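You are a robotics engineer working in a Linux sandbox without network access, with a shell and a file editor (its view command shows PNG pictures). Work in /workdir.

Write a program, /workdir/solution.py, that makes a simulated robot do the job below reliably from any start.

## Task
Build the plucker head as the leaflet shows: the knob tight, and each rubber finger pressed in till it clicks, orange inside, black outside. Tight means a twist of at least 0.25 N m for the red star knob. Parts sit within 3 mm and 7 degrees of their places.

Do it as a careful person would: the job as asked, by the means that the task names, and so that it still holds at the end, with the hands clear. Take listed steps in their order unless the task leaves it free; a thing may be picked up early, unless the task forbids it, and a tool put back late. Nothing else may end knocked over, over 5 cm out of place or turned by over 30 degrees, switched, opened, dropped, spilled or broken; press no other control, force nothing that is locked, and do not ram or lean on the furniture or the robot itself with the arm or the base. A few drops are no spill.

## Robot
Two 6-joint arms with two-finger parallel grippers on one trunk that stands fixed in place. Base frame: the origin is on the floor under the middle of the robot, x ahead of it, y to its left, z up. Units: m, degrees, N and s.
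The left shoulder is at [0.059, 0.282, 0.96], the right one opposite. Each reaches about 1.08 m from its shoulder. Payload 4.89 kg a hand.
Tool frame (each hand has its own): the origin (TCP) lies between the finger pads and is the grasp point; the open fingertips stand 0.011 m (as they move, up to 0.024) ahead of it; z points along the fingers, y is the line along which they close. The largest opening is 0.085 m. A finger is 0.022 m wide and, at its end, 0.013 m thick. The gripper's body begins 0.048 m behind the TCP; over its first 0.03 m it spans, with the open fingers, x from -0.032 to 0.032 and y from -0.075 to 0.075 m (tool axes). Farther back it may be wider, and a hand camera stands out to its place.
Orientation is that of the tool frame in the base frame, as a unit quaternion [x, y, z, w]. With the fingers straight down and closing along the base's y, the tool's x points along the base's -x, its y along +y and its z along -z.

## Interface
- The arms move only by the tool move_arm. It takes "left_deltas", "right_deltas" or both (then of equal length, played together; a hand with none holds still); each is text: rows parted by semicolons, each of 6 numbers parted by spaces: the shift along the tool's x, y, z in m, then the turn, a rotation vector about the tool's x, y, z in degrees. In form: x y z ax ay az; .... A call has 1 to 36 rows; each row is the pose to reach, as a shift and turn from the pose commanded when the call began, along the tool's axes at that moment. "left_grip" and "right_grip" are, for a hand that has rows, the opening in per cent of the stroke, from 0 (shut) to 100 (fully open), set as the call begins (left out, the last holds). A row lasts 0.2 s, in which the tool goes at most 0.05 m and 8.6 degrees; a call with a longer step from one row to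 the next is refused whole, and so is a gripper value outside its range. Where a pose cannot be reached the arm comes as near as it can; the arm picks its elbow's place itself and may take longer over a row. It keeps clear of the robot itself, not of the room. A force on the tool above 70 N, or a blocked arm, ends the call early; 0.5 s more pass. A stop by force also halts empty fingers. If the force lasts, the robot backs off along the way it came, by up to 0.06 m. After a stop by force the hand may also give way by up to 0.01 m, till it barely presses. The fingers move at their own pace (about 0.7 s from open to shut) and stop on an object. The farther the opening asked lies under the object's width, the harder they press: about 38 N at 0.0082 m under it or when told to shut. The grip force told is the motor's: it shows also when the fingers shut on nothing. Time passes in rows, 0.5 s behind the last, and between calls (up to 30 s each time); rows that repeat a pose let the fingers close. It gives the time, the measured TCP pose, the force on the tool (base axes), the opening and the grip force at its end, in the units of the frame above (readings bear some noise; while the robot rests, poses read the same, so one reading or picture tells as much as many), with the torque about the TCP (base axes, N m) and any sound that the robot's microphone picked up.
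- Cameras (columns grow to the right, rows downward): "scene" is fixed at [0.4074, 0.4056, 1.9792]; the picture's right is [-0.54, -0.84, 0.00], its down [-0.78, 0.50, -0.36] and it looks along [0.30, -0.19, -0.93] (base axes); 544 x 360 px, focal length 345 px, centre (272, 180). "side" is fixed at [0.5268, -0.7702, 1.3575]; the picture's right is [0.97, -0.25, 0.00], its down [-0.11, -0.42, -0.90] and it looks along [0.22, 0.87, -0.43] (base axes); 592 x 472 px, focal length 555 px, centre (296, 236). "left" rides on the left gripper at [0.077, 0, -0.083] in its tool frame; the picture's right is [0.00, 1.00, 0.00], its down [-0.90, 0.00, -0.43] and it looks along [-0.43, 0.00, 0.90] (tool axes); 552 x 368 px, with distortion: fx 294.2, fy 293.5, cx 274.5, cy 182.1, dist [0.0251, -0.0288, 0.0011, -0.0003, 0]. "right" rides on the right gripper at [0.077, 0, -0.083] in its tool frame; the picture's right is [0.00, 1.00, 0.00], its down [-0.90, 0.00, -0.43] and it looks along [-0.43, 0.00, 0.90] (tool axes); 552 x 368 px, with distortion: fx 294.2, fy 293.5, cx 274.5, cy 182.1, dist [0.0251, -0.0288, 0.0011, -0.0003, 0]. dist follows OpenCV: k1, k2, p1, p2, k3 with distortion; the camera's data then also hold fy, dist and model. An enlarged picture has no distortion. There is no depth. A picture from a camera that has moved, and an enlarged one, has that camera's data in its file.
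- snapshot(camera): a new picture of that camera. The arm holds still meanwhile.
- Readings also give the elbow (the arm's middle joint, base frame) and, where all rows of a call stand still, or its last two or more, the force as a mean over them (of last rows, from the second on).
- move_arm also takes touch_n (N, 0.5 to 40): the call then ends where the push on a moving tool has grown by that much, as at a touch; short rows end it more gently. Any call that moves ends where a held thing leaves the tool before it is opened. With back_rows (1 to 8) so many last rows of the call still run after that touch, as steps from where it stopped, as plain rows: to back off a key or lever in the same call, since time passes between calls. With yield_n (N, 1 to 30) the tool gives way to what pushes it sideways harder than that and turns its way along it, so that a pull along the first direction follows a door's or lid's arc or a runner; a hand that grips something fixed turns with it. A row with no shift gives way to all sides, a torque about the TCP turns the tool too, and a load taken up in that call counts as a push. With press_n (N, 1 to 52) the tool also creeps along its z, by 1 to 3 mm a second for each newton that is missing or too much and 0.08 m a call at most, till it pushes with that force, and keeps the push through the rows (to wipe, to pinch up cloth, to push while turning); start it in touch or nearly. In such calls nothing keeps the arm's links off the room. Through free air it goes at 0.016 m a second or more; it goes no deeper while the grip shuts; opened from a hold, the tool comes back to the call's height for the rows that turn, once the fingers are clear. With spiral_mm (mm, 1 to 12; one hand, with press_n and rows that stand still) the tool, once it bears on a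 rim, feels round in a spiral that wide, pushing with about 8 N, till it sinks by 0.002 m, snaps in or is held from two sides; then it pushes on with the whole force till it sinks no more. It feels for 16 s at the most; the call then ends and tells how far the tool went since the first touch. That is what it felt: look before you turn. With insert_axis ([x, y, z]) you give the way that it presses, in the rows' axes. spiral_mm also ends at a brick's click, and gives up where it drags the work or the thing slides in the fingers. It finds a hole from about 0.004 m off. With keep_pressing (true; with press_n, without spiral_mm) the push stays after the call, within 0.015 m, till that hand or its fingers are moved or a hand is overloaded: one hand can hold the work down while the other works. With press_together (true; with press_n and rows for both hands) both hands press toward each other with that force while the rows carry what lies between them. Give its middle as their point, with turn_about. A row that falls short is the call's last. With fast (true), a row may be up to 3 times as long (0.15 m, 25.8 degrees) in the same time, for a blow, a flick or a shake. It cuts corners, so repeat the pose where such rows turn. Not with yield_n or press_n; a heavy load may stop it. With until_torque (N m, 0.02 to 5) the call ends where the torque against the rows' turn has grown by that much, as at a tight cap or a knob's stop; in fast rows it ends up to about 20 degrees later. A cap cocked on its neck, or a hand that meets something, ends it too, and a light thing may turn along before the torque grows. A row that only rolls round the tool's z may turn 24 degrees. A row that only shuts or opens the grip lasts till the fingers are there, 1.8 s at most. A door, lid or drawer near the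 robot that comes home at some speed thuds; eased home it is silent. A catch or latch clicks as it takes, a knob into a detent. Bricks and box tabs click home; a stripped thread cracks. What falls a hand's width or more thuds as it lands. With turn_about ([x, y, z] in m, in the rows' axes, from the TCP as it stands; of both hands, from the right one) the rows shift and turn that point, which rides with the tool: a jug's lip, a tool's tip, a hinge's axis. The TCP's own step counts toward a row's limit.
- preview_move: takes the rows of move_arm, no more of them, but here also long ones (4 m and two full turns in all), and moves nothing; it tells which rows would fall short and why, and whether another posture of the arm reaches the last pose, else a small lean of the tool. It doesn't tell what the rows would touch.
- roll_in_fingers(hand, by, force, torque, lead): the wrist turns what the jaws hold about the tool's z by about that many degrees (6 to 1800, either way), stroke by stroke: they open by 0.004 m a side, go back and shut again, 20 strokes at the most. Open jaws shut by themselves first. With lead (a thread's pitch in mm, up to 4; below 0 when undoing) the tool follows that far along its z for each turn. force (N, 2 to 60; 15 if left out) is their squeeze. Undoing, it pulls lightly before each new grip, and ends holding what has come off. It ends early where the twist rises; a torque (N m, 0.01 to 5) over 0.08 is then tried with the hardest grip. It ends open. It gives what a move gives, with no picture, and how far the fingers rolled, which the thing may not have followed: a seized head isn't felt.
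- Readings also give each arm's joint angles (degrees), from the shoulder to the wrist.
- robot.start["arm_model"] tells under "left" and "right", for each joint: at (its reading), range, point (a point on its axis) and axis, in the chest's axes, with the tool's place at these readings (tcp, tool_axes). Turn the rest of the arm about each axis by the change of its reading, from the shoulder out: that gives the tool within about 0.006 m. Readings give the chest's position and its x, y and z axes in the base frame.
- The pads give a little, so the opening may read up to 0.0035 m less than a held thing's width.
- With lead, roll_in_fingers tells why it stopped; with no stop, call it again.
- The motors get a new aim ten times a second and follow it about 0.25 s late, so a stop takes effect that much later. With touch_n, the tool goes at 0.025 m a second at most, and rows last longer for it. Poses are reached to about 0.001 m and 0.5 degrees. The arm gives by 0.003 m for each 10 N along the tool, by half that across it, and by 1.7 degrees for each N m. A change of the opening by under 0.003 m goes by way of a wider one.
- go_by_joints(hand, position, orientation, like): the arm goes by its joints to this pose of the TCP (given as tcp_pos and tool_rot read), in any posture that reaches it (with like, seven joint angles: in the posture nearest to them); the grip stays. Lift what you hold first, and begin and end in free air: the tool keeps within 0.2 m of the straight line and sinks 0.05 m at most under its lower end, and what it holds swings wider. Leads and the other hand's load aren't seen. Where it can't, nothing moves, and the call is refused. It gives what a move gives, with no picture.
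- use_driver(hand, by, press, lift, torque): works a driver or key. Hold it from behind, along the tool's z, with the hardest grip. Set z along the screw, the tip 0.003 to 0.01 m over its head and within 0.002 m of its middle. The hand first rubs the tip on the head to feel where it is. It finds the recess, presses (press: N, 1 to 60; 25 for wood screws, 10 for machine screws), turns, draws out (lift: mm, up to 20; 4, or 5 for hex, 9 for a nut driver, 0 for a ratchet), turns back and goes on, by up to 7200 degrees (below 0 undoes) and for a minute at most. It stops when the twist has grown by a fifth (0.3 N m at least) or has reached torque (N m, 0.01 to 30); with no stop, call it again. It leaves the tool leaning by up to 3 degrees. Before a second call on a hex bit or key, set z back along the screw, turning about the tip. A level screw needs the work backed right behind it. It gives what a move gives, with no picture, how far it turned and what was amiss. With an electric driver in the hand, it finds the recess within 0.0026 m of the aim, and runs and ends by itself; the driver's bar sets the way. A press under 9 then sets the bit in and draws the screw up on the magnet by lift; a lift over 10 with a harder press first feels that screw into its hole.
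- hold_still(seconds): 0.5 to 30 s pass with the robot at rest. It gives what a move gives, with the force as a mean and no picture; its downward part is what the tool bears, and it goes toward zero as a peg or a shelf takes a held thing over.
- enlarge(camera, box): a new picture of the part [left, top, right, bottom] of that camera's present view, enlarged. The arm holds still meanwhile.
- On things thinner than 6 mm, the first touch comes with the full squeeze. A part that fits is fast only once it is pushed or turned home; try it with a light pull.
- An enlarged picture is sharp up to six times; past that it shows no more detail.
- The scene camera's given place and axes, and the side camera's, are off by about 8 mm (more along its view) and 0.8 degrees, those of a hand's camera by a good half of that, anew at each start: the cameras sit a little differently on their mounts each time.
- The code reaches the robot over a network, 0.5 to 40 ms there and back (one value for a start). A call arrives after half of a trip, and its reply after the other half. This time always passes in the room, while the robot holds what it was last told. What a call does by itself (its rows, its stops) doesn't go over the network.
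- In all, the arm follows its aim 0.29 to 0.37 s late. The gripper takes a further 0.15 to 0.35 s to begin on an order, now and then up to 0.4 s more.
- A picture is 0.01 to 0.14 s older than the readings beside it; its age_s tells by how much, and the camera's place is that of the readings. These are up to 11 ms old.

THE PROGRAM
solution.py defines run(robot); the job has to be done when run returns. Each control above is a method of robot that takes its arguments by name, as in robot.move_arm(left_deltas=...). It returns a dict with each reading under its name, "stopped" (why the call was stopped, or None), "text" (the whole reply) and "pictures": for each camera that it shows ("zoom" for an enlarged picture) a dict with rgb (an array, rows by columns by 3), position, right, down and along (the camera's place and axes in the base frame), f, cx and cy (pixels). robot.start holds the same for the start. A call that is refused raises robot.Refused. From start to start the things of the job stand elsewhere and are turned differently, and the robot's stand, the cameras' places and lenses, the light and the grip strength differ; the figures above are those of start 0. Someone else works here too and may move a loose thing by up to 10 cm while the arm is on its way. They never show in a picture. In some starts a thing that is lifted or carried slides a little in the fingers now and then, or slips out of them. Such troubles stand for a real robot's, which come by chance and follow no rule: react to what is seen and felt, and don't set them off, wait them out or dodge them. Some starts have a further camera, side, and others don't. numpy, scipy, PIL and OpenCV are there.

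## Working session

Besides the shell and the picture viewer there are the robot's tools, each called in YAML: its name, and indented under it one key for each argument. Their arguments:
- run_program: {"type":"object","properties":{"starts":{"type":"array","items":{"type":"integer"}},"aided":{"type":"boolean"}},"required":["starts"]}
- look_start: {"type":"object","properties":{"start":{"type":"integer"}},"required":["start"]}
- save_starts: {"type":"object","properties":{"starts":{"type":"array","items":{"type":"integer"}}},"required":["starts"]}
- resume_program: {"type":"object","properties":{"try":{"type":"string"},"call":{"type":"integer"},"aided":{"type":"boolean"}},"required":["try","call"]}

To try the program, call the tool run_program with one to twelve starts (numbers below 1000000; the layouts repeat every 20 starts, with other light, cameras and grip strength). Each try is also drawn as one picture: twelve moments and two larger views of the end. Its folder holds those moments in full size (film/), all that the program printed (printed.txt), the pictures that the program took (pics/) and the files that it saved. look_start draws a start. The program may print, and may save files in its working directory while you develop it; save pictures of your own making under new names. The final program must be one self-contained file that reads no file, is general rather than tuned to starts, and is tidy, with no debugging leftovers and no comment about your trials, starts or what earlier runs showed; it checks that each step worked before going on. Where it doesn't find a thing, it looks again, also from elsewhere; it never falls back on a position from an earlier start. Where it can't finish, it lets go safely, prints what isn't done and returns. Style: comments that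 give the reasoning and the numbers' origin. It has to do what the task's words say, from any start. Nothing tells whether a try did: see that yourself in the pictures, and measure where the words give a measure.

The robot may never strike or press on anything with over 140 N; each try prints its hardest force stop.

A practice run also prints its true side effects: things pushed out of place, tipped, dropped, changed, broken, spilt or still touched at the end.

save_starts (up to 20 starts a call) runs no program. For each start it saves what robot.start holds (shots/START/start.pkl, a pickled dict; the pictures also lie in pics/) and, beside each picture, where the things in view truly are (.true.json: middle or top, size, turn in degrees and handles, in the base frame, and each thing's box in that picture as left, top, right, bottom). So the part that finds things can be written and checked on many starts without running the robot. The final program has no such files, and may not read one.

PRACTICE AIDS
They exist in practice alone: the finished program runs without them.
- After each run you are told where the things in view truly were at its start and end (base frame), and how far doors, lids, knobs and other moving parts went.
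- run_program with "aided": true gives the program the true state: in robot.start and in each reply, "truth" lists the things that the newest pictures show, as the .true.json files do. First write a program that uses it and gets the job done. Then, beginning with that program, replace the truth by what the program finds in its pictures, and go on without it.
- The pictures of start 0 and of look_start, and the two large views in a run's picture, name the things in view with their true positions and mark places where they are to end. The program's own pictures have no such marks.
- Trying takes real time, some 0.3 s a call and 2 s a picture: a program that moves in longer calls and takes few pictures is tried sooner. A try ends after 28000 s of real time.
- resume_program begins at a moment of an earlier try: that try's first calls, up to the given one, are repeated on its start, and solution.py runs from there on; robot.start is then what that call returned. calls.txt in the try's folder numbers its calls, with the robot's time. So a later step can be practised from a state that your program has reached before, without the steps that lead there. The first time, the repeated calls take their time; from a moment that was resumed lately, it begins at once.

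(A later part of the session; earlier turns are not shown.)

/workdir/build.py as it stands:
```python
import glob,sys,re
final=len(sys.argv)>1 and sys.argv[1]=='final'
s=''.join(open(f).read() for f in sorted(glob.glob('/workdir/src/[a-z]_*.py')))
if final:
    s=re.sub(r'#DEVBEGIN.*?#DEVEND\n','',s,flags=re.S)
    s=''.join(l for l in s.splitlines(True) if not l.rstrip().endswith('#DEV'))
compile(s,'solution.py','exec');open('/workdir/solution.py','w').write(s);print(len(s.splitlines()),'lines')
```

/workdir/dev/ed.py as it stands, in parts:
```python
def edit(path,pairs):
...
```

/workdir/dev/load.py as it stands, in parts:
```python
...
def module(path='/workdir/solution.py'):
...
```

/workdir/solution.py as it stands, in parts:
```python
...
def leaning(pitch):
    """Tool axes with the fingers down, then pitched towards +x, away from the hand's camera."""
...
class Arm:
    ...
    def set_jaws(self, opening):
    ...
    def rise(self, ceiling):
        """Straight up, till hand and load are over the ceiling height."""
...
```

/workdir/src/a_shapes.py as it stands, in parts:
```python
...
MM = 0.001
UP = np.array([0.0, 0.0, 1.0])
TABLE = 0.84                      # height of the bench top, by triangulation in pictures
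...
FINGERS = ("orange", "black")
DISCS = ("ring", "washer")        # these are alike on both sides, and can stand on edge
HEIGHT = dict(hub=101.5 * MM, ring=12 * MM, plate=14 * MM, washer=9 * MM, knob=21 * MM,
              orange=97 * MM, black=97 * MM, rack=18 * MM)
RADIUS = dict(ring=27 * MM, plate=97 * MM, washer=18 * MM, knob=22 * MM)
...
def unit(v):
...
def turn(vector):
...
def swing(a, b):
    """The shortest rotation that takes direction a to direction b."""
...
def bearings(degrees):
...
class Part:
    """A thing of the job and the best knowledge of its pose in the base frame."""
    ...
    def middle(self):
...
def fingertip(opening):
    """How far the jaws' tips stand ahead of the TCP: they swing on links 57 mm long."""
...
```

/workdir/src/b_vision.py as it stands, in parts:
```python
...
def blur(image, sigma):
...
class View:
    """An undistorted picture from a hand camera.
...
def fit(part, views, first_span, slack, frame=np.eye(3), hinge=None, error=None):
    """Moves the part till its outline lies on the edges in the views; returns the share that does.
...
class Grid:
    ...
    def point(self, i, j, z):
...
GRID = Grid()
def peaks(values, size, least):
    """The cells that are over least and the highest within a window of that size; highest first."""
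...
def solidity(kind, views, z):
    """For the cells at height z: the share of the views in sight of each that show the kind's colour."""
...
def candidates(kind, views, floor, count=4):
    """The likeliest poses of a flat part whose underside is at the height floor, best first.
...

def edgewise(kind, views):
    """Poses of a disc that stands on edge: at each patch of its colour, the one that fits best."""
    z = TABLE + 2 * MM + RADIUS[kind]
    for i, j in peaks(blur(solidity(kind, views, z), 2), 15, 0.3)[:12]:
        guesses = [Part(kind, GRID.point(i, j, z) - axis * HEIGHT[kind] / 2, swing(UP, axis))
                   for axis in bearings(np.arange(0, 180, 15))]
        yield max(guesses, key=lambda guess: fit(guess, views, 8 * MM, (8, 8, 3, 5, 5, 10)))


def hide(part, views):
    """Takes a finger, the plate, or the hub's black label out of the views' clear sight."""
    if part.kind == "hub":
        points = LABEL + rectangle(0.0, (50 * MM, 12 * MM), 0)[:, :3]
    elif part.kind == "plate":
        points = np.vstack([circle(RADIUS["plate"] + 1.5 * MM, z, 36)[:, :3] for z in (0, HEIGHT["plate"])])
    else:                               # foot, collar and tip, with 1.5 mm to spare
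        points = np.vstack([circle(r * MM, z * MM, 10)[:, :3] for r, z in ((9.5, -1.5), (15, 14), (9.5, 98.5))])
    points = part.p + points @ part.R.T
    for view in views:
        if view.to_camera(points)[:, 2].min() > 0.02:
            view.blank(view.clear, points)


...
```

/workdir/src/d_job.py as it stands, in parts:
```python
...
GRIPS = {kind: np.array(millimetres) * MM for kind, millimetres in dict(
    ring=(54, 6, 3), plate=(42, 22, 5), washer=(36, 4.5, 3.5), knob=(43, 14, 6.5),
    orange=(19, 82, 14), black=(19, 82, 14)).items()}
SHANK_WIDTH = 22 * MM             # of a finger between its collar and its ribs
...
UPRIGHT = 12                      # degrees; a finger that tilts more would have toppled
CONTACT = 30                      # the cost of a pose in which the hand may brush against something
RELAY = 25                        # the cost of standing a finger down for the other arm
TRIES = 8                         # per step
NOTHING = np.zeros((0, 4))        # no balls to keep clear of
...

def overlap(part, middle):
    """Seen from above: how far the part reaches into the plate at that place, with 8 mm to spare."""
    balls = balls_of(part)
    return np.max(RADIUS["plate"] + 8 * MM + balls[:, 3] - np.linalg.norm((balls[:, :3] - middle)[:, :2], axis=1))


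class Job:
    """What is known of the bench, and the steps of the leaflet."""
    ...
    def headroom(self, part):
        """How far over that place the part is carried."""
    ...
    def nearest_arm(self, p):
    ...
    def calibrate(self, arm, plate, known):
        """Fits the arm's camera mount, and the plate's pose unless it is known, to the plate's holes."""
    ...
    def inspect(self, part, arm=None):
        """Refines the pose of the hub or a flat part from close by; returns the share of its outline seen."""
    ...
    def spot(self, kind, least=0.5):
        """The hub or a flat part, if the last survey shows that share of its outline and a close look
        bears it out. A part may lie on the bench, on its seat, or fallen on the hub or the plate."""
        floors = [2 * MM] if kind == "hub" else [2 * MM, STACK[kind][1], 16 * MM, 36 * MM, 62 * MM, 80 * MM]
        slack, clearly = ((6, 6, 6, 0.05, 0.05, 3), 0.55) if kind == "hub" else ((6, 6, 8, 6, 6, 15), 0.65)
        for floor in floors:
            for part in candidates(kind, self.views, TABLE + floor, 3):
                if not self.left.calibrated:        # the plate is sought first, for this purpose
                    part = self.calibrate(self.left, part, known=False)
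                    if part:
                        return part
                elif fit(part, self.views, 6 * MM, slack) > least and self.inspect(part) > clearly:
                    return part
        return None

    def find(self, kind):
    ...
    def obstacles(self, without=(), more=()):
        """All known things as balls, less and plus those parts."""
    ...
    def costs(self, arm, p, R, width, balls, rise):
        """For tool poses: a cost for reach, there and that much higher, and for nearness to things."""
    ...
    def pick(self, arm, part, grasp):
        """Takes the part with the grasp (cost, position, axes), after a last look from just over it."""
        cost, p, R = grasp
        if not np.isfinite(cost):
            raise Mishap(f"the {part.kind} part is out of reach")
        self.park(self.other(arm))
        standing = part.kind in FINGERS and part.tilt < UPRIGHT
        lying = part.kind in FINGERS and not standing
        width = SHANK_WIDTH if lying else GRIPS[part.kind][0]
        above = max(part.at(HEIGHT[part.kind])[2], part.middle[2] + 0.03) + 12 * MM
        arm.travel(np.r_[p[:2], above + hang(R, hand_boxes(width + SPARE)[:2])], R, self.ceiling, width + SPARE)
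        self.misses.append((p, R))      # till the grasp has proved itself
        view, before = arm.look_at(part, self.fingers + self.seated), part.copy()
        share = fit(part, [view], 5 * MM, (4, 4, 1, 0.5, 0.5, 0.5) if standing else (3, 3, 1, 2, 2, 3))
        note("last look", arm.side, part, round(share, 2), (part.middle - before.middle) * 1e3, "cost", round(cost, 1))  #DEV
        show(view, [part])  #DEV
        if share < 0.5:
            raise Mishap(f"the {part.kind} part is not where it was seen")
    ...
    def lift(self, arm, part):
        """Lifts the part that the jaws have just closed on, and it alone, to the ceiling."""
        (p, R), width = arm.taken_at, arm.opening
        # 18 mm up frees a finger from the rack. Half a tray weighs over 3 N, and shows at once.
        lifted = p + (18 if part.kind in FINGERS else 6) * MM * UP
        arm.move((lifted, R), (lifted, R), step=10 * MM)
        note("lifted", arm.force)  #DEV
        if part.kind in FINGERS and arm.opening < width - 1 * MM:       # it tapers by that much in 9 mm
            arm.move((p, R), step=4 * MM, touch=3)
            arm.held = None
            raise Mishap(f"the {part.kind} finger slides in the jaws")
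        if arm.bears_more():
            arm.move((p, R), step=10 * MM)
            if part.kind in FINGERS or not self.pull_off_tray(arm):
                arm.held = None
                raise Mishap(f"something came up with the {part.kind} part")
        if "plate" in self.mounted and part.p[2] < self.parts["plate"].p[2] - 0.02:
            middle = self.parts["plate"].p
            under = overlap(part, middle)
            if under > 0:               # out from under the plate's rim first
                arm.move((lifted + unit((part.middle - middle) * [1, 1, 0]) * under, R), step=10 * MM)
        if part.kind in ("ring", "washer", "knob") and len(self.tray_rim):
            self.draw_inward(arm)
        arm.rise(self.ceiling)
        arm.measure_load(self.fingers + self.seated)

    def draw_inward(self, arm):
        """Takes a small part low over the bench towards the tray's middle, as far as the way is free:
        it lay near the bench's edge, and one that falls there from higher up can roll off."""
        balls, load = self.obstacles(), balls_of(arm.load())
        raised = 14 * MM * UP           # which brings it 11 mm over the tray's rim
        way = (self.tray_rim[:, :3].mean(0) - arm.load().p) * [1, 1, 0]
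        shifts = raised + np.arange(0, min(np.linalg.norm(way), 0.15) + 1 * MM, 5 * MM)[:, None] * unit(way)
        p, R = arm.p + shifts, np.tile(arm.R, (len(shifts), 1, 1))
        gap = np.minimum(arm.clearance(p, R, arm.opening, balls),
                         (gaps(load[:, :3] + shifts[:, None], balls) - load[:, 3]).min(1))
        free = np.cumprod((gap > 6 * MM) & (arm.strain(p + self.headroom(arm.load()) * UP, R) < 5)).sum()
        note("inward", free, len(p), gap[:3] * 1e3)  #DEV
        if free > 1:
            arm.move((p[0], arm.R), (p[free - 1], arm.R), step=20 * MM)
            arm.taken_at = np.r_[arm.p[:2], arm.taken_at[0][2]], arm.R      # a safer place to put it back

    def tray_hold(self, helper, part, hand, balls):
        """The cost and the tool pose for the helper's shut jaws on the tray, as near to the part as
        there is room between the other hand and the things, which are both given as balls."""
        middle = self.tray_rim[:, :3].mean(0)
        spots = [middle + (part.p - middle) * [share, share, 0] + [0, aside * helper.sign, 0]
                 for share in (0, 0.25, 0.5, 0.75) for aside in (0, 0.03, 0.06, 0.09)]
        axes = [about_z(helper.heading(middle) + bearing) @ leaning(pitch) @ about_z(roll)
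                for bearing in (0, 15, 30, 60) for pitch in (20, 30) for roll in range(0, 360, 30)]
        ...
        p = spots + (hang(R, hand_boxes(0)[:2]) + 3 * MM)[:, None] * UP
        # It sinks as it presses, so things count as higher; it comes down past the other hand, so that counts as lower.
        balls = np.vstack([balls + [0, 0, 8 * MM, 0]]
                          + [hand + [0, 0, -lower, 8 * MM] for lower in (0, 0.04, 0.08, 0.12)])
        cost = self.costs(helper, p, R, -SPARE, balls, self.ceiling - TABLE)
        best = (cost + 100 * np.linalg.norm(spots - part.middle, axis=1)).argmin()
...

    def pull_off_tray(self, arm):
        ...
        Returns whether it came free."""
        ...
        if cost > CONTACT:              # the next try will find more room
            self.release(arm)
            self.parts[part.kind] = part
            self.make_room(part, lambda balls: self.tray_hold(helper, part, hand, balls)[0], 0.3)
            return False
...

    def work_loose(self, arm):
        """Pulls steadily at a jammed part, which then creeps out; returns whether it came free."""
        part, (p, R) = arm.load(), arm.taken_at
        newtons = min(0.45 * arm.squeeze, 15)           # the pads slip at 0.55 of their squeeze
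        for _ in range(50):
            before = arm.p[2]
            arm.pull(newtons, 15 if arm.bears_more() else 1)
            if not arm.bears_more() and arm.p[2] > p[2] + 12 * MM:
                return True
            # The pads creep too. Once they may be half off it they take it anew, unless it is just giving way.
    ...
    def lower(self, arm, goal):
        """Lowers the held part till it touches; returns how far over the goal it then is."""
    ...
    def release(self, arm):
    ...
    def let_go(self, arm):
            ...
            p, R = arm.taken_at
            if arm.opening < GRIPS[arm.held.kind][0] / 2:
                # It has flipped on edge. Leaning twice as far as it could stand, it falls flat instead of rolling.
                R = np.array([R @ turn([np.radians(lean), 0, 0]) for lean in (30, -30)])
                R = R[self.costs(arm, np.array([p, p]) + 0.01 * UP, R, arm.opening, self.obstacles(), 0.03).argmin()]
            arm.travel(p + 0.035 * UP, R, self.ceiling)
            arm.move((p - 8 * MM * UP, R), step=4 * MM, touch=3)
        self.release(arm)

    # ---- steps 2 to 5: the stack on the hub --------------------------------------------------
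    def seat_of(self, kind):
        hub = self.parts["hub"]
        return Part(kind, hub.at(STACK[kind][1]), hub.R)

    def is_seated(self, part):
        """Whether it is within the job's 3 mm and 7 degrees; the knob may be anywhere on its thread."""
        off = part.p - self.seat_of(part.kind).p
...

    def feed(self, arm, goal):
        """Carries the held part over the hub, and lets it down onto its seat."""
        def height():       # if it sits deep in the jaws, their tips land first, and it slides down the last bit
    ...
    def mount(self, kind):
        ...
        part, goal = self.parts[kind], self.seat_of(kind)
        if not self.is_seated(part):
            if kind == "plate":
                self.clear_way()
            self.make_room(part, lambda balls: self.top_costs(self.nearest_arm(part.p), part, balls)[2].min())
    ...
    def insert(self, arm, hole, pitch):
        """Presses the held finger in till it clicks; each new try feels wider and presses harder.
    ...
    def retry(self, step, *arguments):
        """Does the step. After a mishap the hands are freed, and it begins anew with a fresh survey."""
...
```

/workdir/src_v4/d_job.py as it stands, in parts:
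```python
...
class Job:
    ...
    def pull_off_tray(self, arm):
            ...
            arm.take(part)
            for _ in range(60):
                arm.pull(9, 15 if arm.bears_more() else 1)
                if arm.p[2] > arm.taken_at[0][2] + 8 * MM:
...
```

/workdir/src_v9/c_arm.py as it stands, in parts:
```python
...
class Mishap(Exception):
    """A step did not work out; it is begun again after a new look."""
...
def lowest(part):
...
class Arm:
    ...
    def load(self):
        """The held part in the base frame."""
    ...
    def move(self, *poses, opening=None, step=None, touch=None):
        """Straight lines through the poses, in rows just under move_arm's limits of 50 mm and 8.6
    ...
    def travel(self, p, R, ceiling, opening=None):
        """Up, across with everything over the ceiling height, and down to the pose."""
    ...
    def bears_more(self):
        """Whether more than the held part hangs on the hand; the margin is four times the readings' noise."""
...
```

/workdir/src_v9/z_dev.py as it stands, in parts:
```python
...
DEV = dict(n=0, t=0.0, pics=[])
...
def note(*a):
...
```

```bash
cd /workdir && mkdir -p /tmp/w && cat > /tmp/w/edge.py <<'EOF'
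import sys,os,json,pickle,time,numpy as np
from PIL import Image
sys.path.insert(0,'/workdir/dev'); os.chdir('/tmp/w')
from load import module
S=module()
def views(run,sel):
    rec=pickle.load(open(f'/workdir/runs/{run}/views.pkl','rb')); out=[]
    files=sorted(f for f in os.listdir(f'/workdir/runs/{run}/pics') if f.endswith('zoom.png'))
    for k,(side,pic,p,R,o,err,held,t) in enumerate(rec):
        if sel(k,t,pic):
            pic=dict(pic,rgb=np.array(Image.open(f'/workdir/runs/{run}/pics/'+files[k]).convert('RGB')))
            v=S.View(pic,p,R,o,err); v.index=k; v.t=t; out.append(v)
    return out
if __name__=='__main__':
    for run,a,b in (('057_start399',53,59),('057_start399',87,93),('057_start399',121,127)):
        V=views(run,lambda k,t,pic:a<=k<b)
        print(run,[round(v.t) for v in V],[round(v.f) for v in V])
        for kind in ('washer','ring'):
            t=time.time()
            for g in S.edgewise(kind,V):
                print('  ',g,g.middle*1e3,round(S.fit(g,V,0.006,(6,6,8,6,6,15)),2))
            print(kind,round(time.time()-t,1),'s')
EOF
python3 /tmp/w/edge.py
```

```text
057_start399 [590, 592, 594, 596, 598, 601] [289, 289, 289, 289, 289, 289]
   washer [970.2 560.4 853. ] tilt 109.9 yaw -168.1 [962.62 560.22 855.53] 0.47
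   washer [ 644.7 -161.9  857.3] tilt 81.8 yaw 153.7 [ 640.57 -159.58  858.1 ] 0.42
   washer [632.9 -41.2 854.5] tilt 79.4 yaw 124.9 [629.99 -37.02 855.7 ] 0.4
   washer [ 646.  -206.1  860.9] tilt 89.8 yaw 123.3 [ 643.63 -203.12  860.06] 0.3
   washer [795.2 341.2 860.7] tilt 88.7 yaw -31.5 [799.14 338.77 860.65] 0.68
   washer [1019.9  544.3  855.8] tilt 75.2 yaw 96.7 [1021.18  549.66  858.17] 0.32
washer 4.6 s
ring 0.1 s
057_start399 [671, 673, 675, 677, 679, 681] [289, 289, 289, 289, 289, 289]
   washer [956.9 582.3 850.7] tilt 71.8 yaw 12.8 [952.04 577.73 861.44] 0.43
   washer [635.4 -41.6 853.9] tilt 71.3 yaw 143.5 [631.2  -37.99 855.93] 0.34
   washer [ 639.8 -163.5  855.1] tilt 83.7 yaw 113.3 [ 638.02 -156.64  858.32] 0.42
   washer [ 839.5 -472.6  862.5] tilt 99.9 yaw 2.4 [ 844.01 -472.78  861.42] 0.62
   washer [ 732.2 -436.1  860.1] tilt 82.8 yaw 50.8 [ 734.48 -432.62  860.29] 0.53
   washer [ 671.5 -217.6  854.5] tilt 78.8 yaw 54.1 [ 672.52 -211.76  858.34] 0.63
   washer [802.5 336.6 861.1] tilt 92.1 yaw 148.9 [798.68 338.88 860.9 ] 0.71
washer 5.5 s
ring 0.1 s
057_start399 [753, 756, 759, 761, 763, 765] [289, 289, 289, 289, 289, 289]
   washer [962.8 556.2 849.2] tilt 69.1 yaw 16.3 [963.45 557.98 854.44] 0.49
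   washer [ 645.1 -165.1  854.7] tilt 81.3 yaw 150.6 [ 640.64 -160.88  857.11] 0.41
   washer [632.5 -39.5 856.7] tilt 85.2 yaw 137.6 [628.95 -35.94 858.31] 0.38
   washer [ 642.4 -202.1  858. ] tilt 74.1 yaw 153.8 [ 640.14 -201.98  859.2 ] 0.45
   washer [660.8 -87.6 858.2] tilt 99.4 yaw 3.3 [664.95 -85.85 859.92] 0.3
   washer [802.9 336.5 860.6] tilt 91.7 yaw 149.2 [799.18 338.66 860.28] 0.7
washer 3.5 s
ring 0.1 s
```

```bash
cd /workdir && python3 - <<'EOF'
import sys
sys.path.insert(0,'dev')
from ed import edit
edit('src/b_vision.py',[
(('''def edgewise(kind, views):''','''def hide(part, views):'''),
'''def edgewise(kind, views):
    """The likeliest poses of a disc that leans or stands on edge, on the bench or on the plate. Every
    direction is tried at each patch of its colour."""
    axes = np.vstack([bearings(np.arange(0, 180, 15)), unit(bearings(np.arange(0, 360, 30)) + UP)])
    for z in TABLE + RADIUS[kind] + np.array([2, 66]) * MM:
        found = []
        for i, j in peaks(blur(solidity(kind, views, z), 2), 15, 0.3)[:12]:
            guesses = [Part(kind, GRID.point(i, j, z) - axis * HEIGHT[kind] / 2, swing(UP, axis)) for axis in axes]
            for guess in guesses:
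                guess.share = fit(guess, views, 8 * MM, (8, 8, 6, 8, 8, 10))
            found.append(max(guesses, key=lambda guess: guess.share))
        yield from sorted(found, key=lambda guess: -guess.share)[:3]


'''),
])
edit('src/d_job.py',[
('''CONTACT = 30 ''','''ON_EDGE = 55                      # degrees; a disc that tilts more is taken by its faces
CONTACT = 30 '''),
('''TRIES = 8                         # per step''','''TRIES = 10                        # per step'''),
('''def overlap(part, middle):
''','''def face_holds(disc):
    """Tool poses that hold a disc by its two faces from above, with the jaws' tips just past its middle."""
    poses = []
    for y in disc.axis, -disc.axis:
        z = unit(y * y[2] - UP)
        for lean in (-30, -15, 0, 15, 30):
            R = np.array([np.cross(y, z), y, z]).T @ turn([0, np.radians(lean), 0])
            poses.append((disc.middle - R[:, 2] * (fingertip(HEIGHT[disc.kind]) - 3 * MM), R))
    return tuple(np.array(column) for column in zip(*poses))


def overlap(part, middle):
'''),
('''        for floor in floors:
            for part in candidates(kind, self.views, TABLE + floor, 3):
                if not self.left.calibrated:        # the plate is sought first, for this purpose
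                    part = self.calibrate(self.left, part, known=False)
                    if part:
                        return part
                elif fit(part, self.views, 6 * MM, slack) > least and self.inspect(part) > clearly:
                    return part
        return None
''','''        level = (part for floor in floors for part in candidates(kind, self.views, TABLE + floor, 3))
        for part in itertools.chain(level, edgewise(kind, self.views) if kind in DISCS else []):
            if not self.left.calibrated:            # the plate is sought first, for this purpose
                part = self.calibrate(self.left, part, known=False)
                if part:
                    return part
            elif fit(part, self.views, 6 * MM, slack) > least and self.inspect(part) > clearly:
                return part
        return None
'''),
('''        width = SHANK_WIDTH if lying else GRIPS[part.kind][0]
''','''        width = SHANK_WIDTH if lying else HEIGHT[part.kind] if part.tilt > ON_EDGE else GRIPS[part.kind][0]
'''),
(('''        # 18 mm up frees a finger from the rack.''','''        if part.kind in FINGERS and arm.opening < width - 1 * MM:'''),
'''        # 18 mm up frees a finger from the rack, and takes a flat part over the tray's rim. Half a tray
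        # weighs over 3 N; that shows within 6 mm, unless the part can tip on it first.
        for height in (18,) if part.kind in FINGERS else (6, 20):
            lifted = p + height * MM * UP
            arm.move((lifted, R), (lifted, R), step=10 * MM)
            note("lifted", arm.force)  #DEV
            if arm.bears_more():
                break
'''),
('''        if part.kind in ("ring", "washer", "knob") and len(self.tray_rim):
            self.draw_inward(arm)
''','''        if part.kind in DISCS + ("knob",) and lowest(part) < TABLE + 12 * MM and len(self.tray_rim):
            self.draw_inward(arm)
'''),
('''        raised = 14 * MM * UP           # which brings it 11 mm over the tray's rim
''',''),
('''        shifts = raised + np.arange(''','''        shifts = np.arange('''),
('''            arm.move((p[0], arm.R), (p[free - 1], arm.R), step=20 * MM)
''','''            arm.move((p[free - 1], arm.R), step=20 * MM)
'''),
('''        # It sinks as it presses, so things count as higher; it comes down past the other hand, so that counts as lower.
        balls = np.vstack([balls + [0, 0, 8 * MM, 0]]
                          + [hand + [0, 0, -lower, 8 * MM] for lower in (0, 0.04, 0.08, 0.12)])
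''','''        # It sinks as it presses, so things count as higher. It comes down past the other hand, which then rises.
        balls = np.vstack([balls + [0, 0, 8 * MM, 0]]
                          + [hand + [0, 0, shift, 8 * MM] for shift in (-0.12, -0.08, -0.04, 0, 0.04)])
'''),
('''        """Pulls steadily at a jammed part, which then creeps out; returns whether it came free."""
''','''        """Pulls steadily at a jammed part, which then creeps out; returns whether it came free. One side
        may give first and let it tip, so it is free only once the hand has risen by its full width."""
'''),
('''        for _ in range(50):
            before = arm.p[2]''','''        for _ in range(60):
            before = arm.p[2]'''),
('''arm.p[2] > p[2] + 12 * MM:
                return True''','''arm.p[2] > p[2] + 2 * RADIUS[part.kind]:
                return True'''),
(('''            if arm.opening < GRIPS[arm.held.kind][0] / 2:
''','''        self.release(arm)

    # ---- steps 2 to 5'''),
'''            arm.travel(p + 0.035 * UP, R, self.ceiling)
            arm.move((p - 8 * MM * UP, R), step=4 * MM, touch=3)
            if arm.opening < GRIPS[arm.held.kind][0] / 2:
                # It is on edge. Leaning twice as far as it could stand, it falls flat instead of rolling.
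                raised = arm.p + 0.02 * UP
                axes = np.array([R @ turn([np.radians(lean), 0, 0]) for lean in (30, -30)])
                cost = self.costs(arm, np.array([raised, raised]), axes, arm.opening, self.obstacles(), 0.03)
                leaned = axes[cost.argmin()]
                arm.move((raised, R), (raised, leaned))
                arm.move((raised - 0.035 * UP, leaned), step=4 * MM, touch=3)
'''),
('''        if not self.is_seated(part):
            if kind == "plate":
''','''        if part.tilt > ON_EDGE:
            self.take_by_faces(part)
            raise Mishap(f"the {kind} stood on edge, and is laid flat")
        if not self.is_seated(part):
            if kind == "plate":
'''),
('''    def feed(self, arm, goal):
''','''    def take_by_faces(self, disc):
        arm, (p, R) = self.nearest_arm(disc.p), face_holds(disc)
        cost = self.costs(arm, p, R, HEIGHT[disc.kind], self.obstacles([disc]), self.headroom(disc))
        cost += 10 * (1 + R[:, 2, 2])       # the more upright the better
        self.pick(arm, disc, (cost.min(), p[cost.argmin()], R[cost.argmin()]))

    def feed(self, arm, goal):
'''),
])
EOF
python3 build.py; grep -n "def let_go" -A22 src/d_job.py; grep -n "def lift" -A52 src/d_job.py | cut -c1-140
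```

```text
1817 lines
578:    def let_go(self, arm):
579-        """Frees the hand: a finger that is held by its top is stood up, anything else is put back."""
580-        if arm.held is not None and arm.taken_at is None:
581-            self.stand(arm, arm)
582-            return
583-        if arm.held is not None:
584-            p, R = arm.taken_at
585-            arm.travel(p + 0.035 * UP, R, self.ceiling)
586-            arm.move((p - 8 * MM * UP, R), step=4 * MM, touch=3)
587-            if arm.opening < GRIPS[arm.held.kind][0] / 2:
588-                # It is on edge. Leaning twice as far as it could stand, it falls flat instead of rolling.
589-                raised = arm.p + 0.02 * UP
590-                axes = np.array([R @ turn([np.radians(lean), 0, 0]) for lean in (30, -30)])
591-                cost = self.costs(arm, np.array([raised, raised]), axes, arm.opening, self.obstacles(), 0.03)
592-                leaned = axes[cost.argmin()]
593-                arm.move((raised, R), (raised, leaned))
594-                arm.move((raised - 0.035 * UP, leaned), step=4 * MM, touch=3)
595-        self.release(arm)
596-
597-    # ---- steps 2 to 5: the stack on the hub --------------------------------------------------
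598-    def seat_of(self, kind):
599-        hub = self.parts["hub"]
600-        return Part(kind, hub.at(STACK[kind][1]), hub.R)
372:    def lift(self, arm, part):
373-        """Lifts the part that the jaws have just closed on, and it alone, to the ceiling."""
374-        (p, R), width = arm.taken_at, arm.opening
375-        # 18 mm up frees a finger from the rack, and takes a flat part over the tray's rim. Half a tray
376-        # weighs over 3 N; that shows within 6 mm, unless the part can tip on it first.
377-        for height in (18,) if part.kind in FINGERS else (6, 20):
378-            lifted = p + height * MM * UP
379-            arm.move((lifted, R), (lifted, R), step=10 * MM)
380-            note("lifted", arm.force)  #DEV
381-            if arm.bears_more():
382-                break
383-        if part.kind in FINGERS and arm.opening < width - 1 * MM:       # it tapers by that much in 9 mm
384-            arm.move((p, R), step=4 * MM, touch=3)
385-            arm.held = None
386-            raise Mishap(f"the {part.kind} finger slides in the jaws")
387-        if arm.bears_more():
388-            arm.move((p, R), step=10 * MM)
389-            if part.kind in FINGERS or not self.pull_off_tray(arm):
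390-                arm.held = None
391-                raise Mishap(f"something came up with the {part.kind} part")
392-        if "plate" in self.mounted and part.p[2] < self.parts["plate"].p[2] - 0.02:
393-            middle = self.parts["plate"].p
394-            under = overlap(part, middle)
395-            if under > 0:               # out from under the plate's rim first
396-                arm.move((lifted + unit((part.middle - middle) * [1, 1, 0]) * under, R), step=10 * MM)
397-        if part.kind in DISCS + ("knob",) and lowest(part) < TABLE + 12 * MM and len(self.tray_rim):
398-            self.draw_inward(arm)
399-        arm.rise(self.ceiling)
400-        arm.measure_load(self.fingers + self.seated)
401-
402-    def draw_inward(self, arm):
403-        """Takes a small part low over the bench towards the tray's middle, as far as the way is free:
404-        it lay near the bench's edge, and one that falls there from higher up can roll off."""
405-        balls, load = self.obstacles(), balls_of(arm.load())
406-        way = (self.tray_rim[:, :3].mean(0) - arm.load().p) * [1, 1, 0]
407-        shifts = np.arange(0, min(np.linalg.norm(way), 0.15) + 1 * MM, 5 * MM)[:, None] * unit(way)
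408-        p, R = arm.p + shifts, np.tile(arm.R, (len(shifts), 1, 1))
409-        gap = np.minimum(arm.clearance(p, R, arm.opening, balls),
410-                         (gaps(load[:, :3] + shifts[:, None], balls) - load[:, 3]).min(1))
411-        free = np.cumprod((gap > 6 * MM) & (arm.strain(p + self.headroom(arm.load()) * UP, R) < 5)).sum()
412-        note("inward", free, len(p), gap[:3] * 1e3)  #DEV
413-        if free > 1:
414-            arm.move((p[free - 1], arm.R), step=20 * MM)
415-            arm.taken_at = np.r_[arm.p[:2], arm.taken_at[0][2]], arm.R      # a safer place to put it back
416-
417-    def tray_hold(self, helper, part, hand, balls):
418-        """The cost and the tool pose for the helper's shut jaws on the tray, as near to the part as
419-        there is room between the other hand and the things, which are both given as balls."""
420-        middle = self.tray_rim[:, :3].mean(0)
421-        spots = [middle + (part.p - middle) * [share, share, 0] + [0, aside * helper.sign, 0]
422-                 for share in (0, 0.25, 0.5, 0.75) for aside in (0, 0.03, 0.06, 0.09)]
423-        axes = [about_z(helper.heading(middle) + bearing) @ leaning(pitch) @ about_z(roll)
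424-                for bearing in (0, 15, 30, 60) for pitch in (20, 30) for roll in range(0, 360, 30)]
```

```bash
cd /workdir && python3 - <<'EOF'
import sys
sys.path.insert(0,'dev')
from ed import edit
edit('src/d_job.py',[
('''        # 18 mm up frees a finger from the rack, and takes a flat part over the tray's rim. Half a tray
        # weighs over 3 N; that shows within 6 mm, unless the part can tip on it first.
''','''        # 18 mm up frees a finger from the rack; 20 mm takes a flat part well over the tray's rim. Half
        # a tray weighs over 3 N, which shows within 6 mm unless the part can tip on it first.
''')])
EOF
cat > exp/edge.py <<'EOF'


# ---- practice only: stop after the washer; off layout 19, first stand the ring and the washer on edge ----
import os
START = int(os.getcwd().split("start")[-1]) if "start" in os.getcwd() else 0
def build(self):
    for kind in ("ring", "plate", "washer"):
        self.retry(self.mount, kind)
Job.build = build
_feed = Job.feed
def feed(self, arm, goal):
    if START % 20 != 19 and goal.kind in DISCS and not DEV.get(goal.kind):
        DEV[goal.kind] = True
        mid = self.tray_rim[:, :3].mean(0)
        spot = np.array([mid[0] - 0.09, mid[1] + (0.03 if goal.kind == "washer" else 0.2), TABLE + 0.046])
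        R = leaning(83)
        arm.travel(spot + 0.03 * UP, R, self.ceiling)
        arm.move((spot, R), touch=4)
        arm.set_jaws(arm.opening + 0.012)
        arm.move((arm.p - 0.03 * R[:, 2], R))
        arm.rise(self.ceiling)
        raise Mishap("INJECT on edge " + goal.kind)
    _feed(self, arm, goal)
Job.feed = feed
EOF
python3 build.py && cat exp/edge.py >> solution.py
```

```text
1817 lines
```

run_program:
  starts: [379,399,439,459,479,341,355,358]
  aided: true

```text
start 379: the program ran to its end; ended at 508 s after 241 calls; force stops 0; side effects: none; picture: runs/058_start379/film.png
truly, at the start (base frame, m): plucker hub middle [0.747, 0.02, 0.891], turned -90.0 degrees; blue seal ring middle [0.704, 0.521, 0.846], turned -148.0 degrees; white finger plate middle [0.832, 0.325, 0.859], turned -70.0 degrees; brass washer middle [0.648, 0.341, 0.849], turned -150.0 degrees; red star knob middle [0.63, 0.193, 0.853], turned 70.0 degrees; black rubber finger middle [0.751, -0.118, 0.888], turned 155.0 degrees; black rubber finger middle [0.624, -0.231, 0.888], turned 53.0 degrees; black rubber finger middle [0.625, -0.334, 0.888], turned -1.0 degrees; black rubber finger middle [0.67, -0.09, 0.888], turned 101.0 degrees; black rubber finger middle [0.825, -0.36, 0.894], turned 139.0 degrees; black rubber finger middle [0.816, -0.092, 0.888], turned 99.0 degrees; black rubber finger middle [0.857, 0.013, 0.888], turned 93.0 degrees; black rubber finger middle [0.824, -0.3, 0.894], turned -90.0 degrees; orange rubber finger middle [0.642, -0.158, 0.888], turned -80.0 degrees; orange rubber finger middle [0.634, -0.035, 0.888], turned 104.0 degrees; orange rubber finger middle [0.845, -0.476, 0.888], turned -43.0 degrees
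truly, at the end (base frame, m): plucker hub middle [0.747, 0.02, 0.891], turned -90.0 degrees; blue seal ring middle [0.747, 0.021, 0.882], turned 168.0 degrees; white finger plate middle [0.748, 0.019, 0.904], turned -90.0 degrees; brass washer middle [0.748, 0.02, 0.923], turned -168.0 degrees; red star knob middle [0.631, 0.193, 0.853], turned 71.0 degrees; black rubber finger middle [0.751, -0.118, 0.888], turned 155.0 degrees; black rubber finger middle [0.624, -0.231, 0.888], turned 53.0 degrees; black rubber finger middle [0.625, -0.334, 0.888], turned -1.0 degrees; black rubber finger middle [0.67, -0.09, 0.888], turned 101.0 degrees; black rubber finger middle [0.825, -0.36, 0.894], turned 139.0 degrees; black rubber finger middle [0.816, -0.092, 0.888], turned 99.0 degrees; black rubber finger middle [0.746, 0.161, 0.889], turned 99.0 degrees; black rubber finger middle [0.824, -0.3, 0.894], turned -90.0 degrees; orange rubber finger middle [0.642, -0.158, 0.888], turned -80.0 degrees; orange rubber finger middle [0.634, -0.035, 0.888], turned 104.0 degrees; orange rubber finger middle [0.845, -0.476, 0.888], turned -43.0 degrees
something came up with the washer part
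the washer part is not where it was seen
The plucker head is built.

start 399: the program ran to its end; ended at 650 s after 254 calls; force stops 0; side effects: none; picture: runs/058_start399/film.png
truly, at the start (base frame, m): plucker hub middle [0.747, 0.02, 0.891], turned -90.0 degrees; blue seal ring middle [0.704, 0.521, 0.846], turned -148.0 degrees; white finger plate middle [0.832, 0.325, 0.859], turned -70.0 degrees; brass washer middle [0.648, 0.341, 0.849], turned -150.0 degrees; red star knob middle [0.63, 0.193, 0.853], turned 70.0 degrees; black rubber finger middle [0.751, -0.118, 0.888], turned 155.0 degrees; black rubber finger middle [0.624, -0.231, 0.888], turned 53.0 degrees; black rubber finger middle [0.625, -0.334, 0.888], turned -1.0 degrees; black rubber finger middle [0.67, -0.09, 0.888], turned 101.0 degrees; black rubber finger middle [0.825, -0.36, 0.894], turned 139.0 degrees; black rubber finger middle [0.816, -0.092, 0.888], turned 99.0 degrees; black rubber finger middle [0.857, 0.013, 0.888], turned 93.0 degrees; black rubber finger middle [0.824, -0.3, 0.894], turned -90.0 degrees; orange rubber finger middle [0.642, -0.158, 0.888], turned -80.0 degrees; orange rubber finger middle [0.634, -0.035, 0.888], turned 104.0 degrees; orange rubber finger middle [0.845, -0.476, 0.888], turned -43.0 degrees
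truly, at the end (base frame, m): plucker hub middle [0.745, 0.022, 0.891], turned -90.0 degrees; blue seal ring middle [0.745, 0.022, 0.882], turned 168.0 degrees; white finger plate middle [0.745, 0.022, 0.904], turned -90.0 degrees; brass washer middle [0.745, 0.022, 0.923], turned -119.0 degrees; red star knob middle [0.631, 0.194, 0.853], turned 76.0 degrees; black rubber finger middle [0.751, -0.118, 0.888], turned 155.0 degrees; black rubber finger middle [0.624, -0.231, 0.888], turned 53.0 degrees; black rubber finger middle [0.625, -0.334, 0.888], turned -1.0 degrees; black rubber finger middle [0.67, -0.09, 0.888], turned 101.0 degrees; black rubber finger middle [0.825, -0.36, 0.894], turned 139.0 degrees; black rubber finger middle [0.816, -0.092, 0.888], turned 99.0 degrees; black rubber finger middle [0.747, 0.159, 0.889], turned 100.0 degrees; black rubber finger middle [0.824, -0.3, 0.894], turned -90.0 degrees; orange rubber finger middle [0.642, -0.158, 0.888], turned -80.0 degrees; orange rubber finger middle [0.634, -0.035, 0.888], turned 104.0 degrees; orange rubber finger middle [0.845, -0.476, 0.888], turned -43.0 degrees
the washer sits askew in the jaws
The plucker head is built.

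start 439: the program ran to its end; ended at 452 s after 187 calls; force stops 0; side effects: none; picture: runs/058_start439/film.png
truly, at the start (base frame, m): plucker hub middle [0.747, 0.02, 0.891], turned -90.0 degrees; blue seal ring middle [0.704, 0.521, 0.846], turned -148.0 degrees; white finger plate middle [0.832, 0.325, 0.859], turned -70.0 degrees; brass washer middle [0.648, 0.341, 0.849], turned -150.0 degrees; red star knob middle [0.63, 0.193, 0.853], turned 70.0 degrees; black rubber finger middle [0.751, -0.118, 0.888], turned 155.0 degrees; black rubber finger middle [0.624, -0.231, 0.888], turned 53.0 degrees; black rubber finger middle [0.625, -0.334, 0.888], turned -1.0 degrees; black rubber finger middle [0.67, -0.09, 0.888], turned 101.0 degrees; black rubber finger middle [0.825, -0.36, 0.894], turned 139.0 degrees; black rubber finger middle [0.816, -0.092, 0.888], turned 99.0 degrees; black rubber finger middle [0.857, 0.013, 0.888], turned 93.0 degrees; black rubber finger middle [0.824, -0.3, 0.894], turned -90.0 degrees; orange rubber finger middle [0.642, -0.158, 0.888], turned -80.0 degrees; orange rubber finger middle [0.634, -0.035, 0.888], turned 104.0 degrees; orange rubber finger middle [0.845, -0.476, 0.888], turned -43.0 degrees
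truly, at the end (base frame, m): plucker hub middle [0.747, 0.02, 0.891], turned -90.0 degrees; blue seal ring middle [0.747, 0.02, 0.882], turned 168.0 degrees; white finger plate middle [0.747, 0.021, 0.904], turned -90.0 degrees; brass washer middle [0.746, 0.02, 0.923], turned 127.0 degrees; red star knob middle [0.63, 0.194, 0.853], turned 71.0 degrees; black rubber finger middle [0.751, -0.118, 0.888], turned 155.0 degrees; black rubber finger middle [0.624, -0.231, 0.888], turned 53.0 degrees; black rubber finger middle [0.625, -0.334, 0.888], turned -1.0 degrees; black rubber finger middle [0.67, -0.09, 0.888], turned 101.0 degrees; black rubber finger middle [0.825, -0.36, 0.894], turned 139.0 degrees; black rubber finger middle [0.816, -0.092, 0.888], turned 99.0 degrees; black rubber finger middle [0.747, 0.16, 0.889], turned 100.0 degrees; black rubber finger middle [0.824, -0.3, 0.894], turned -90.0 degrees; orange rubber finger middle [0.642, -0.158, 0.888], turned -80.0 degrees; orange rubber finger middle [0.634, -0.035, 0.888], turned 104.0 degrees; orange rubber finger middle [0.845, -0.476, 0.888], turned -43.0 degrees
The plucker head is built.

start 459: the program ran to its end; ended at 454 s after 192 calls; force stops 0; side effects: none; picture: runs/058_start459/film.png
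truly, at the start (base frame, m): plucker hub middle [0.747, 0.02, 0.891], turned -90.0 degrees; blue seal ring middle [0.704, 0.521, 0.846], turned -148.0 degrees; white finger plate middle [0.832, 0.325, 0.859], turned -70.0 degrees; brass washer middle [0.648, 0.341, 0.849], turned -150.0 degrees; red star knob middle [0.63, 0.193, 0.853], turned 70.0 degrees; black rubber finger middle [0.751, -0.118, 0.888], turned 155.0 degrees; black rubber finger middle [0.624, -0.231, 0.888], turned 53.0 degrees; black rubber finger middle [0.625, -0.334, 0.888], turned -1.0 degrees; black rubber finger middle [0.67, -0.09, 0.888], turned 101.0 degrees; black rubber finger middle [0.825, -0.36, 0.894], turned 139.0 degrees; black rubber finger middle [0.816, -0.092, 0.888], turned 99.0 degrees; black rubber finger middle [0.857, 0.013, 0.888], turned 93.0 degrees; black rubber finger middle [0.824, -0.3, 0.894], turned -90.0 degrees; orange rubber finger middle [0.642, -0.158, 0.888], turned -80.0 degrees; orange rubber finger middle [0.634, -0.035, 0.888], turned 104.0 degrees; orange rubber finger middle [0.845, -0.476, 0.888], turned -43.0 degrees
truly, at the end (base frame, m): plucker hub middle [0.747, 0.02, 0.891], turned -90.0 degrees; blue seal ring middle [0.748, 0.02, 0.882], turned 169.0 degrees; white finger plate middle [0.748, 0.021, 0.904], turned -90.0 degrees; brass washer middle [0.747, 0.02, 0.923], turned 127.0 degrees; red star knob middle [0.629, 0.195, 0.853], turned 74.0 degrees; black rubber finger middle [0.751, -0.118, 0.888], turned 155.0 degrees; black rubber finger middle [0.624, -0.231, 0.888], turned 53.0 degrees; black rubber finger middle [0.625, -0.334, 0.888], turned -1.0 degrees; black rubber finger middle [0.67, -0.09, 0.888], turned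 101.0 degrees; black rubber finger middle [0.825, -0.36, 0.894], turned 139.0 degrees; black rubber finger middle [0.816, -0.092, 0.888], turned 99.0 degrees; black rubber finger middle [0.746, 0.161, 0.889], turned 100.0 degrees; black rubber finger middle [0.824, -0.3, 0.894], turned -90.0 degrees; orange rubber finger middle [0.642, -0.158, 0.888], turned -80.0 degrees; orange rubber finger middle [0.634, -0.035, 0.888], turned 104.0 degrees; orange rubber finger middle [0.845, -0.476, 0.888], turned -43.0 degrees
The plucker head is built.

start 479: the program ran to its end; ended at 586 s after 232 calls; force stops 0; side effects: none; picture: runs/058_start479/film.png
truly, at the start (base frame, m): plucker hub middle [0.747, 0.02, 0.891], turned -90.0 degrees; blue seal ring middle [0.704, 0.521, 0.846], turned -148.0 degrees; white finger plate middle [0.832, 0.325, 0.859], turned -70.0 degrees; brass washer middle [0.648, 0.341, 0.849], turned -150.0 degrees; red star knob middle [0.63, 0.193, 0.853], turned 70.0 degrees; black rubber finger middle [0.751, -0.118, 0.888], turned 155.0 degrees; black rubber finger middle [0.624, -0.231, 0.888], turned 53.0 degrees; black rubber finger middle [0.625, -0.334, 0.888], turned -1.0 degrees; black rubber finger middle [0.67, -0.09, 0.888], turned 101.0 degrees; black rubber finger middle [0.825, -0.36, 0.894], turned 139.0 degrees; black rubber finger middle [0.816, -0.092, 0.888], turned 99.0 degrees; black rubber finger middle [0.857, 0.013, 0.888], turned 93.0 degrees; black rubber finger middle [0.824, -0.3, 0.894], turned -90.0 degrees; orange rubber finger middle [0.642, -0.158, 0.888], turned -80.0 degrees; orange rubber finger middle [0.634, -0.035, 0.888], turned 104.0 degrees; orange rubber finger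 middle [0.845, -0.476, 0.888], turned -43.0 degrees
truly, at the end (base frame, m): plucker hub middle [0.747, 0.02, 0.891], turned -90.0 degrees; blue seal ring middle [0.748, 0.02, 0.882], turned 167.0 degrees; white finger plate middle [0.748, 0.02, 0.904], turned -90.0 degrees; brass washer middle [0.747, 0.021, 0.923], turned -176.0 degrees; red star knob middle [0.63, 0.194, 0.853], turned 70.0 degrees; black rubber finger middle [0.751, -0.118, 0.888], turned 155.0 degrees; black rubber finger middle [0.624, -0.231, 0.888], turned 53.0 degrees; black rubber finger middle [0.625, -0.334, 0.888], turned -1.0 degrees; black rubber finger middle [0.67, -0.09, 0.888], turned 101.0 degrees; black rubber finger middle [0.825, -0.36, 0.894], turned 139.0 degrees; black rubber finger middle [0.816, -0.092, 0.888], turned 99.0 degrees; black rubber finger middle [0.747, 0.16, 0.889], turned 100.0 degrees; black rubber finger middle [0.824, -0.3, 0.894], turned -90.0 degrees; orange rubber finger middle [0.642, -0.158, 0.888], turned -80.0 degrees; orange rubber finger middle [0.634, -0.035, 0.888], turned 104.0 degrees; orange rubber finger middle [0.845, -0.476, 0.888], turned -43.0 degrees
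the washer sits askew in the jaws
The plucker head is built.

start 341: the program ran to its end; ended at 336 s after 212 calls; force stops 0; side effects: none; picture: runs/058_start341/film.png
truly, at the start (base frame, m): plucker hub middle [0.73, 0.073, 0.891], turned -93.0 degrees; blue seal ring middle [0.687, 0.46, 0.85], turned -90.0 degrees; white finger plate middle [0.832, 0.375, 0.859], turned -70.0 degrees; brass washer middle [0.628, 0.368, 0.844], turned -127.0 degrees; red star knob middle [0.653, 0.226, 0.853], turned -38.0 degrees; black rubber finger middle [0.858, -0.017, 0.888], turned 137.0 degrees; black rubber finger middle [0.637, -0.243, 0.888], turned -113.0 degrees; black rubber finger middle [0.642, -0.347, 0.888], turned -161.0 degrees; black rubber finger middle [0.785, -0.369, 0.888], turned -24.0 degrees; black rubber finger middle [0.762, -0.31, 0.894], turned -90.0 degrees; black rubber finger middle [0.632, -0.079, 0.888], turned 79.0 degrees; black rubber finger middle [0.824, -0.19, 0.894], turned -90.0 degrees; black rubber finger middle [0.709, -0.076, 0.888], turned 6.0 degrees; orange rubber finger middle [0.835, -0.386, 0.888], turned -86.0 degrees; orange rubber finger middle [0.772, -0.075, 0.888], turned -137.0 degrees; orange rubber finger middle [0.762, -0.25, 0.894], turned -90.0 degrees
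truly, at the end (base frame, m): 
INJECT on edge ring
INJECT on edge washer
The plucker head is built.

start 355: the program ran to its end; ended at 344 s after 208 calls; force stops 0; side effects: none; picture: runs/058_start355/film.png
truly, at the start (base frame, m): plucker hub middle [0.784, 0.104, 0.891], turned -118.0 degrees; blue seal ring middle [0.737, 0.46, 0.85], turned -90.0 degrees; white finger plate middle [0.882, 0.375, 0.859], turned -70.0 degrees; brass washer middle [0.677, 0.385, 0.844], turned -30.0 degrees; red star knob middle [0.737, 0.293, 0.854], turned -90.0 degrees; black rubber finger middle [0.75, -0.13, 0.894], turned -90.0 degrees; black rubber finger middle [0.678, -0.093, 0.888], turned 83.0 degrees; black rubber finger middle [0.692, -0.194, 0.888], turned -144.0 degrees; black rubber finger middle [0.759, -0.061, 0.888], turned -75.0 degrees; black rubber finger middle [0.897, -0.423, 0.851], turned 156.0 degrees; black rubber finger middle [0.874, -0.13, 0.894], turned -90.0 degrees; black rubber finger middle [0.827, -0.426, 0.851], turned -4.0 degrees; black rubber finger middle [0.75, -0.389, 0.888], turned 109.0 degrees; orange rubber finger middle [0.693, -0.343, 0.888], turned 2.0 degrees; orange rubber finger middle [0.895, -0.049, 0.888], turned -146.0 degrees; orange rubber finger middle [0.674, -0.253, 0.888], turned 67.0 degrees
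truly, at the end (base frame, m): plucker hub middle [0.784, 0.104, 0.891], turned -118.0 degrees; blue seal ring middle [0.784, 0.105, 0.882], turned -175.0 degrees; white finger plate middle [0.785, 0.105, 0.904], turned -118.0 degrees; brass washer middle [0.785, 0.104, 0.923], turned -168.0 degrees; red star knob middle [0.737, 0.293, 0.854], turned -90.0 degrees; black rubber finger middle [0.75, -0.13, 0.894], turned -90.0 degrees; black rubber finger middle [0.678, -0.093, 0.888], turned 83.0 degrees; black rubber finger middle [0.692, -0.194, 0.888], turned -144.0 degrees; black rubber finger middle [0.759, -0.061, 0.888], turned -75.0 degrees; black rubber finger middle [0.897, -0.423, 0.851], turned 156.0 degrees; black rubber finger middle [0.874, -0.13, 0.894], turned -90.0 degrees; black rubber finger middle [0.827, -0.426, 0.851], turned -4.0 degrees; black rubber finger middle [0.75, -0.389, 0.888], turned 109.0 degrees; orange rubber finger middle [0.693, -0.343, 0.888], turned 2.0 degrees; orange rubber finger middle [0.895, -0.049, 0.888], turned -146.0 degrees; orange rubber finger middle [0.674, -0.253, 0.888], turned 67.0 degrees
INJECT on edge ring
INJECT on edge washer
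The plucker head is built.

start 358: the program ran to its end; ended at 382 s after 223 calls; force stops 0; side effects: none; picture: runs/058_start358/film.png
truly, at the start (base frame, m): plucker hub middle [0.747, 0.07, 0.891], turned -90.0 degrees; blue seal ring middle [0.687, 0.46, 0.85], turned -90.0 degrees; white finger plate middle [0.832, 0.375, 0.859], turned -70.0 degrees; brass washer middle [0.627, 0.363, 0.844], turned 37.0 degrees; red star knob middle [0.728, 0.198, 0.85], turned -86.0 degrees; black rubber finger middle [0.638, -0.045, 0.888], turned 132.0 degrees; black rubber finger middle [0.63, -0.255, 0.888], turned 86.0 degrees; black rubber finger middle [0.873, -0.038, 0.851], turned 144.0 degrees; black rubber finger middle [0.763, -0.072, 0.888], turned -133.0 degrees; black rubber finger middle [0.629, -0.142, 0.888], turned 117.0 degrees; black rubber finger middle [0.629, 0.125, 0.888], turned -117.0 degrees; black rubber finger middle [0.829, -0.204, 0.894], turned -102.0 degrees; black rubber finger middle [0.757, -0.373, 0.888], turned 47.0 degrees; orange rubber finger middle [0.825, -0.044, 0.889], turned 44.0 degrees; orange rubber finger middle [0.849, -0.398, 0.888], turned 72.0 degrees; orange rubber finger middle [0.707, -0.364, 0.888], turned 2.0 degrees
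truly, at the end (base frame, m): plucker hub middle [0.747, 0.07, 0.891], turned -90.0 degrees; blue seal ring middle [0.747, 0.071, 0.882], turned -88.0 degrees; white finger plate middle [0.747, 0.07, 0.904], turned -91.0 degrees; brass washer middle [0.747, 0.071, 0.923], turned 157.0 degrees; red star knob middle [0.728, 0.198, 0.85], turned -86.0 degrees; black rubber finger middle [0.638, -0.045, 0.888], turned 132.0 degrees; black rubber finger middle [0.63, -0.255, 0.888], turned 86.0 degrees; black rubber finger middle [0.873, -0.038, 0.851], turned 144.0 degrees; black rubber finger middle [0.763, -0.072, 0.888], turned -133.0 degrees; black rubber finger middle [0.629, -0.142, 0.888], turned 117.0 degrees; black rubber finger middle [0.629, 0.125, 0.888], turned -117.0 degrees; black rubber finger middle [0.829, -0.204, 0.894], turned -102.0 degrees; black rubber finger middle [0.757, -0.373, 0.888], turned 47.0 degrees; orange rubber finger middle [0.825, -0.044, 0.889], turned 44.0 degrees; orange rubber finger middle [0.849, -0.398, 0.888], turned 72.0 degrees; orange rubber finger middle [0.707, -0.364, 0.888], turned 2.0 degrees
INJECT on edge ring
INJECT on edge washer
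The plucker head is built.
```

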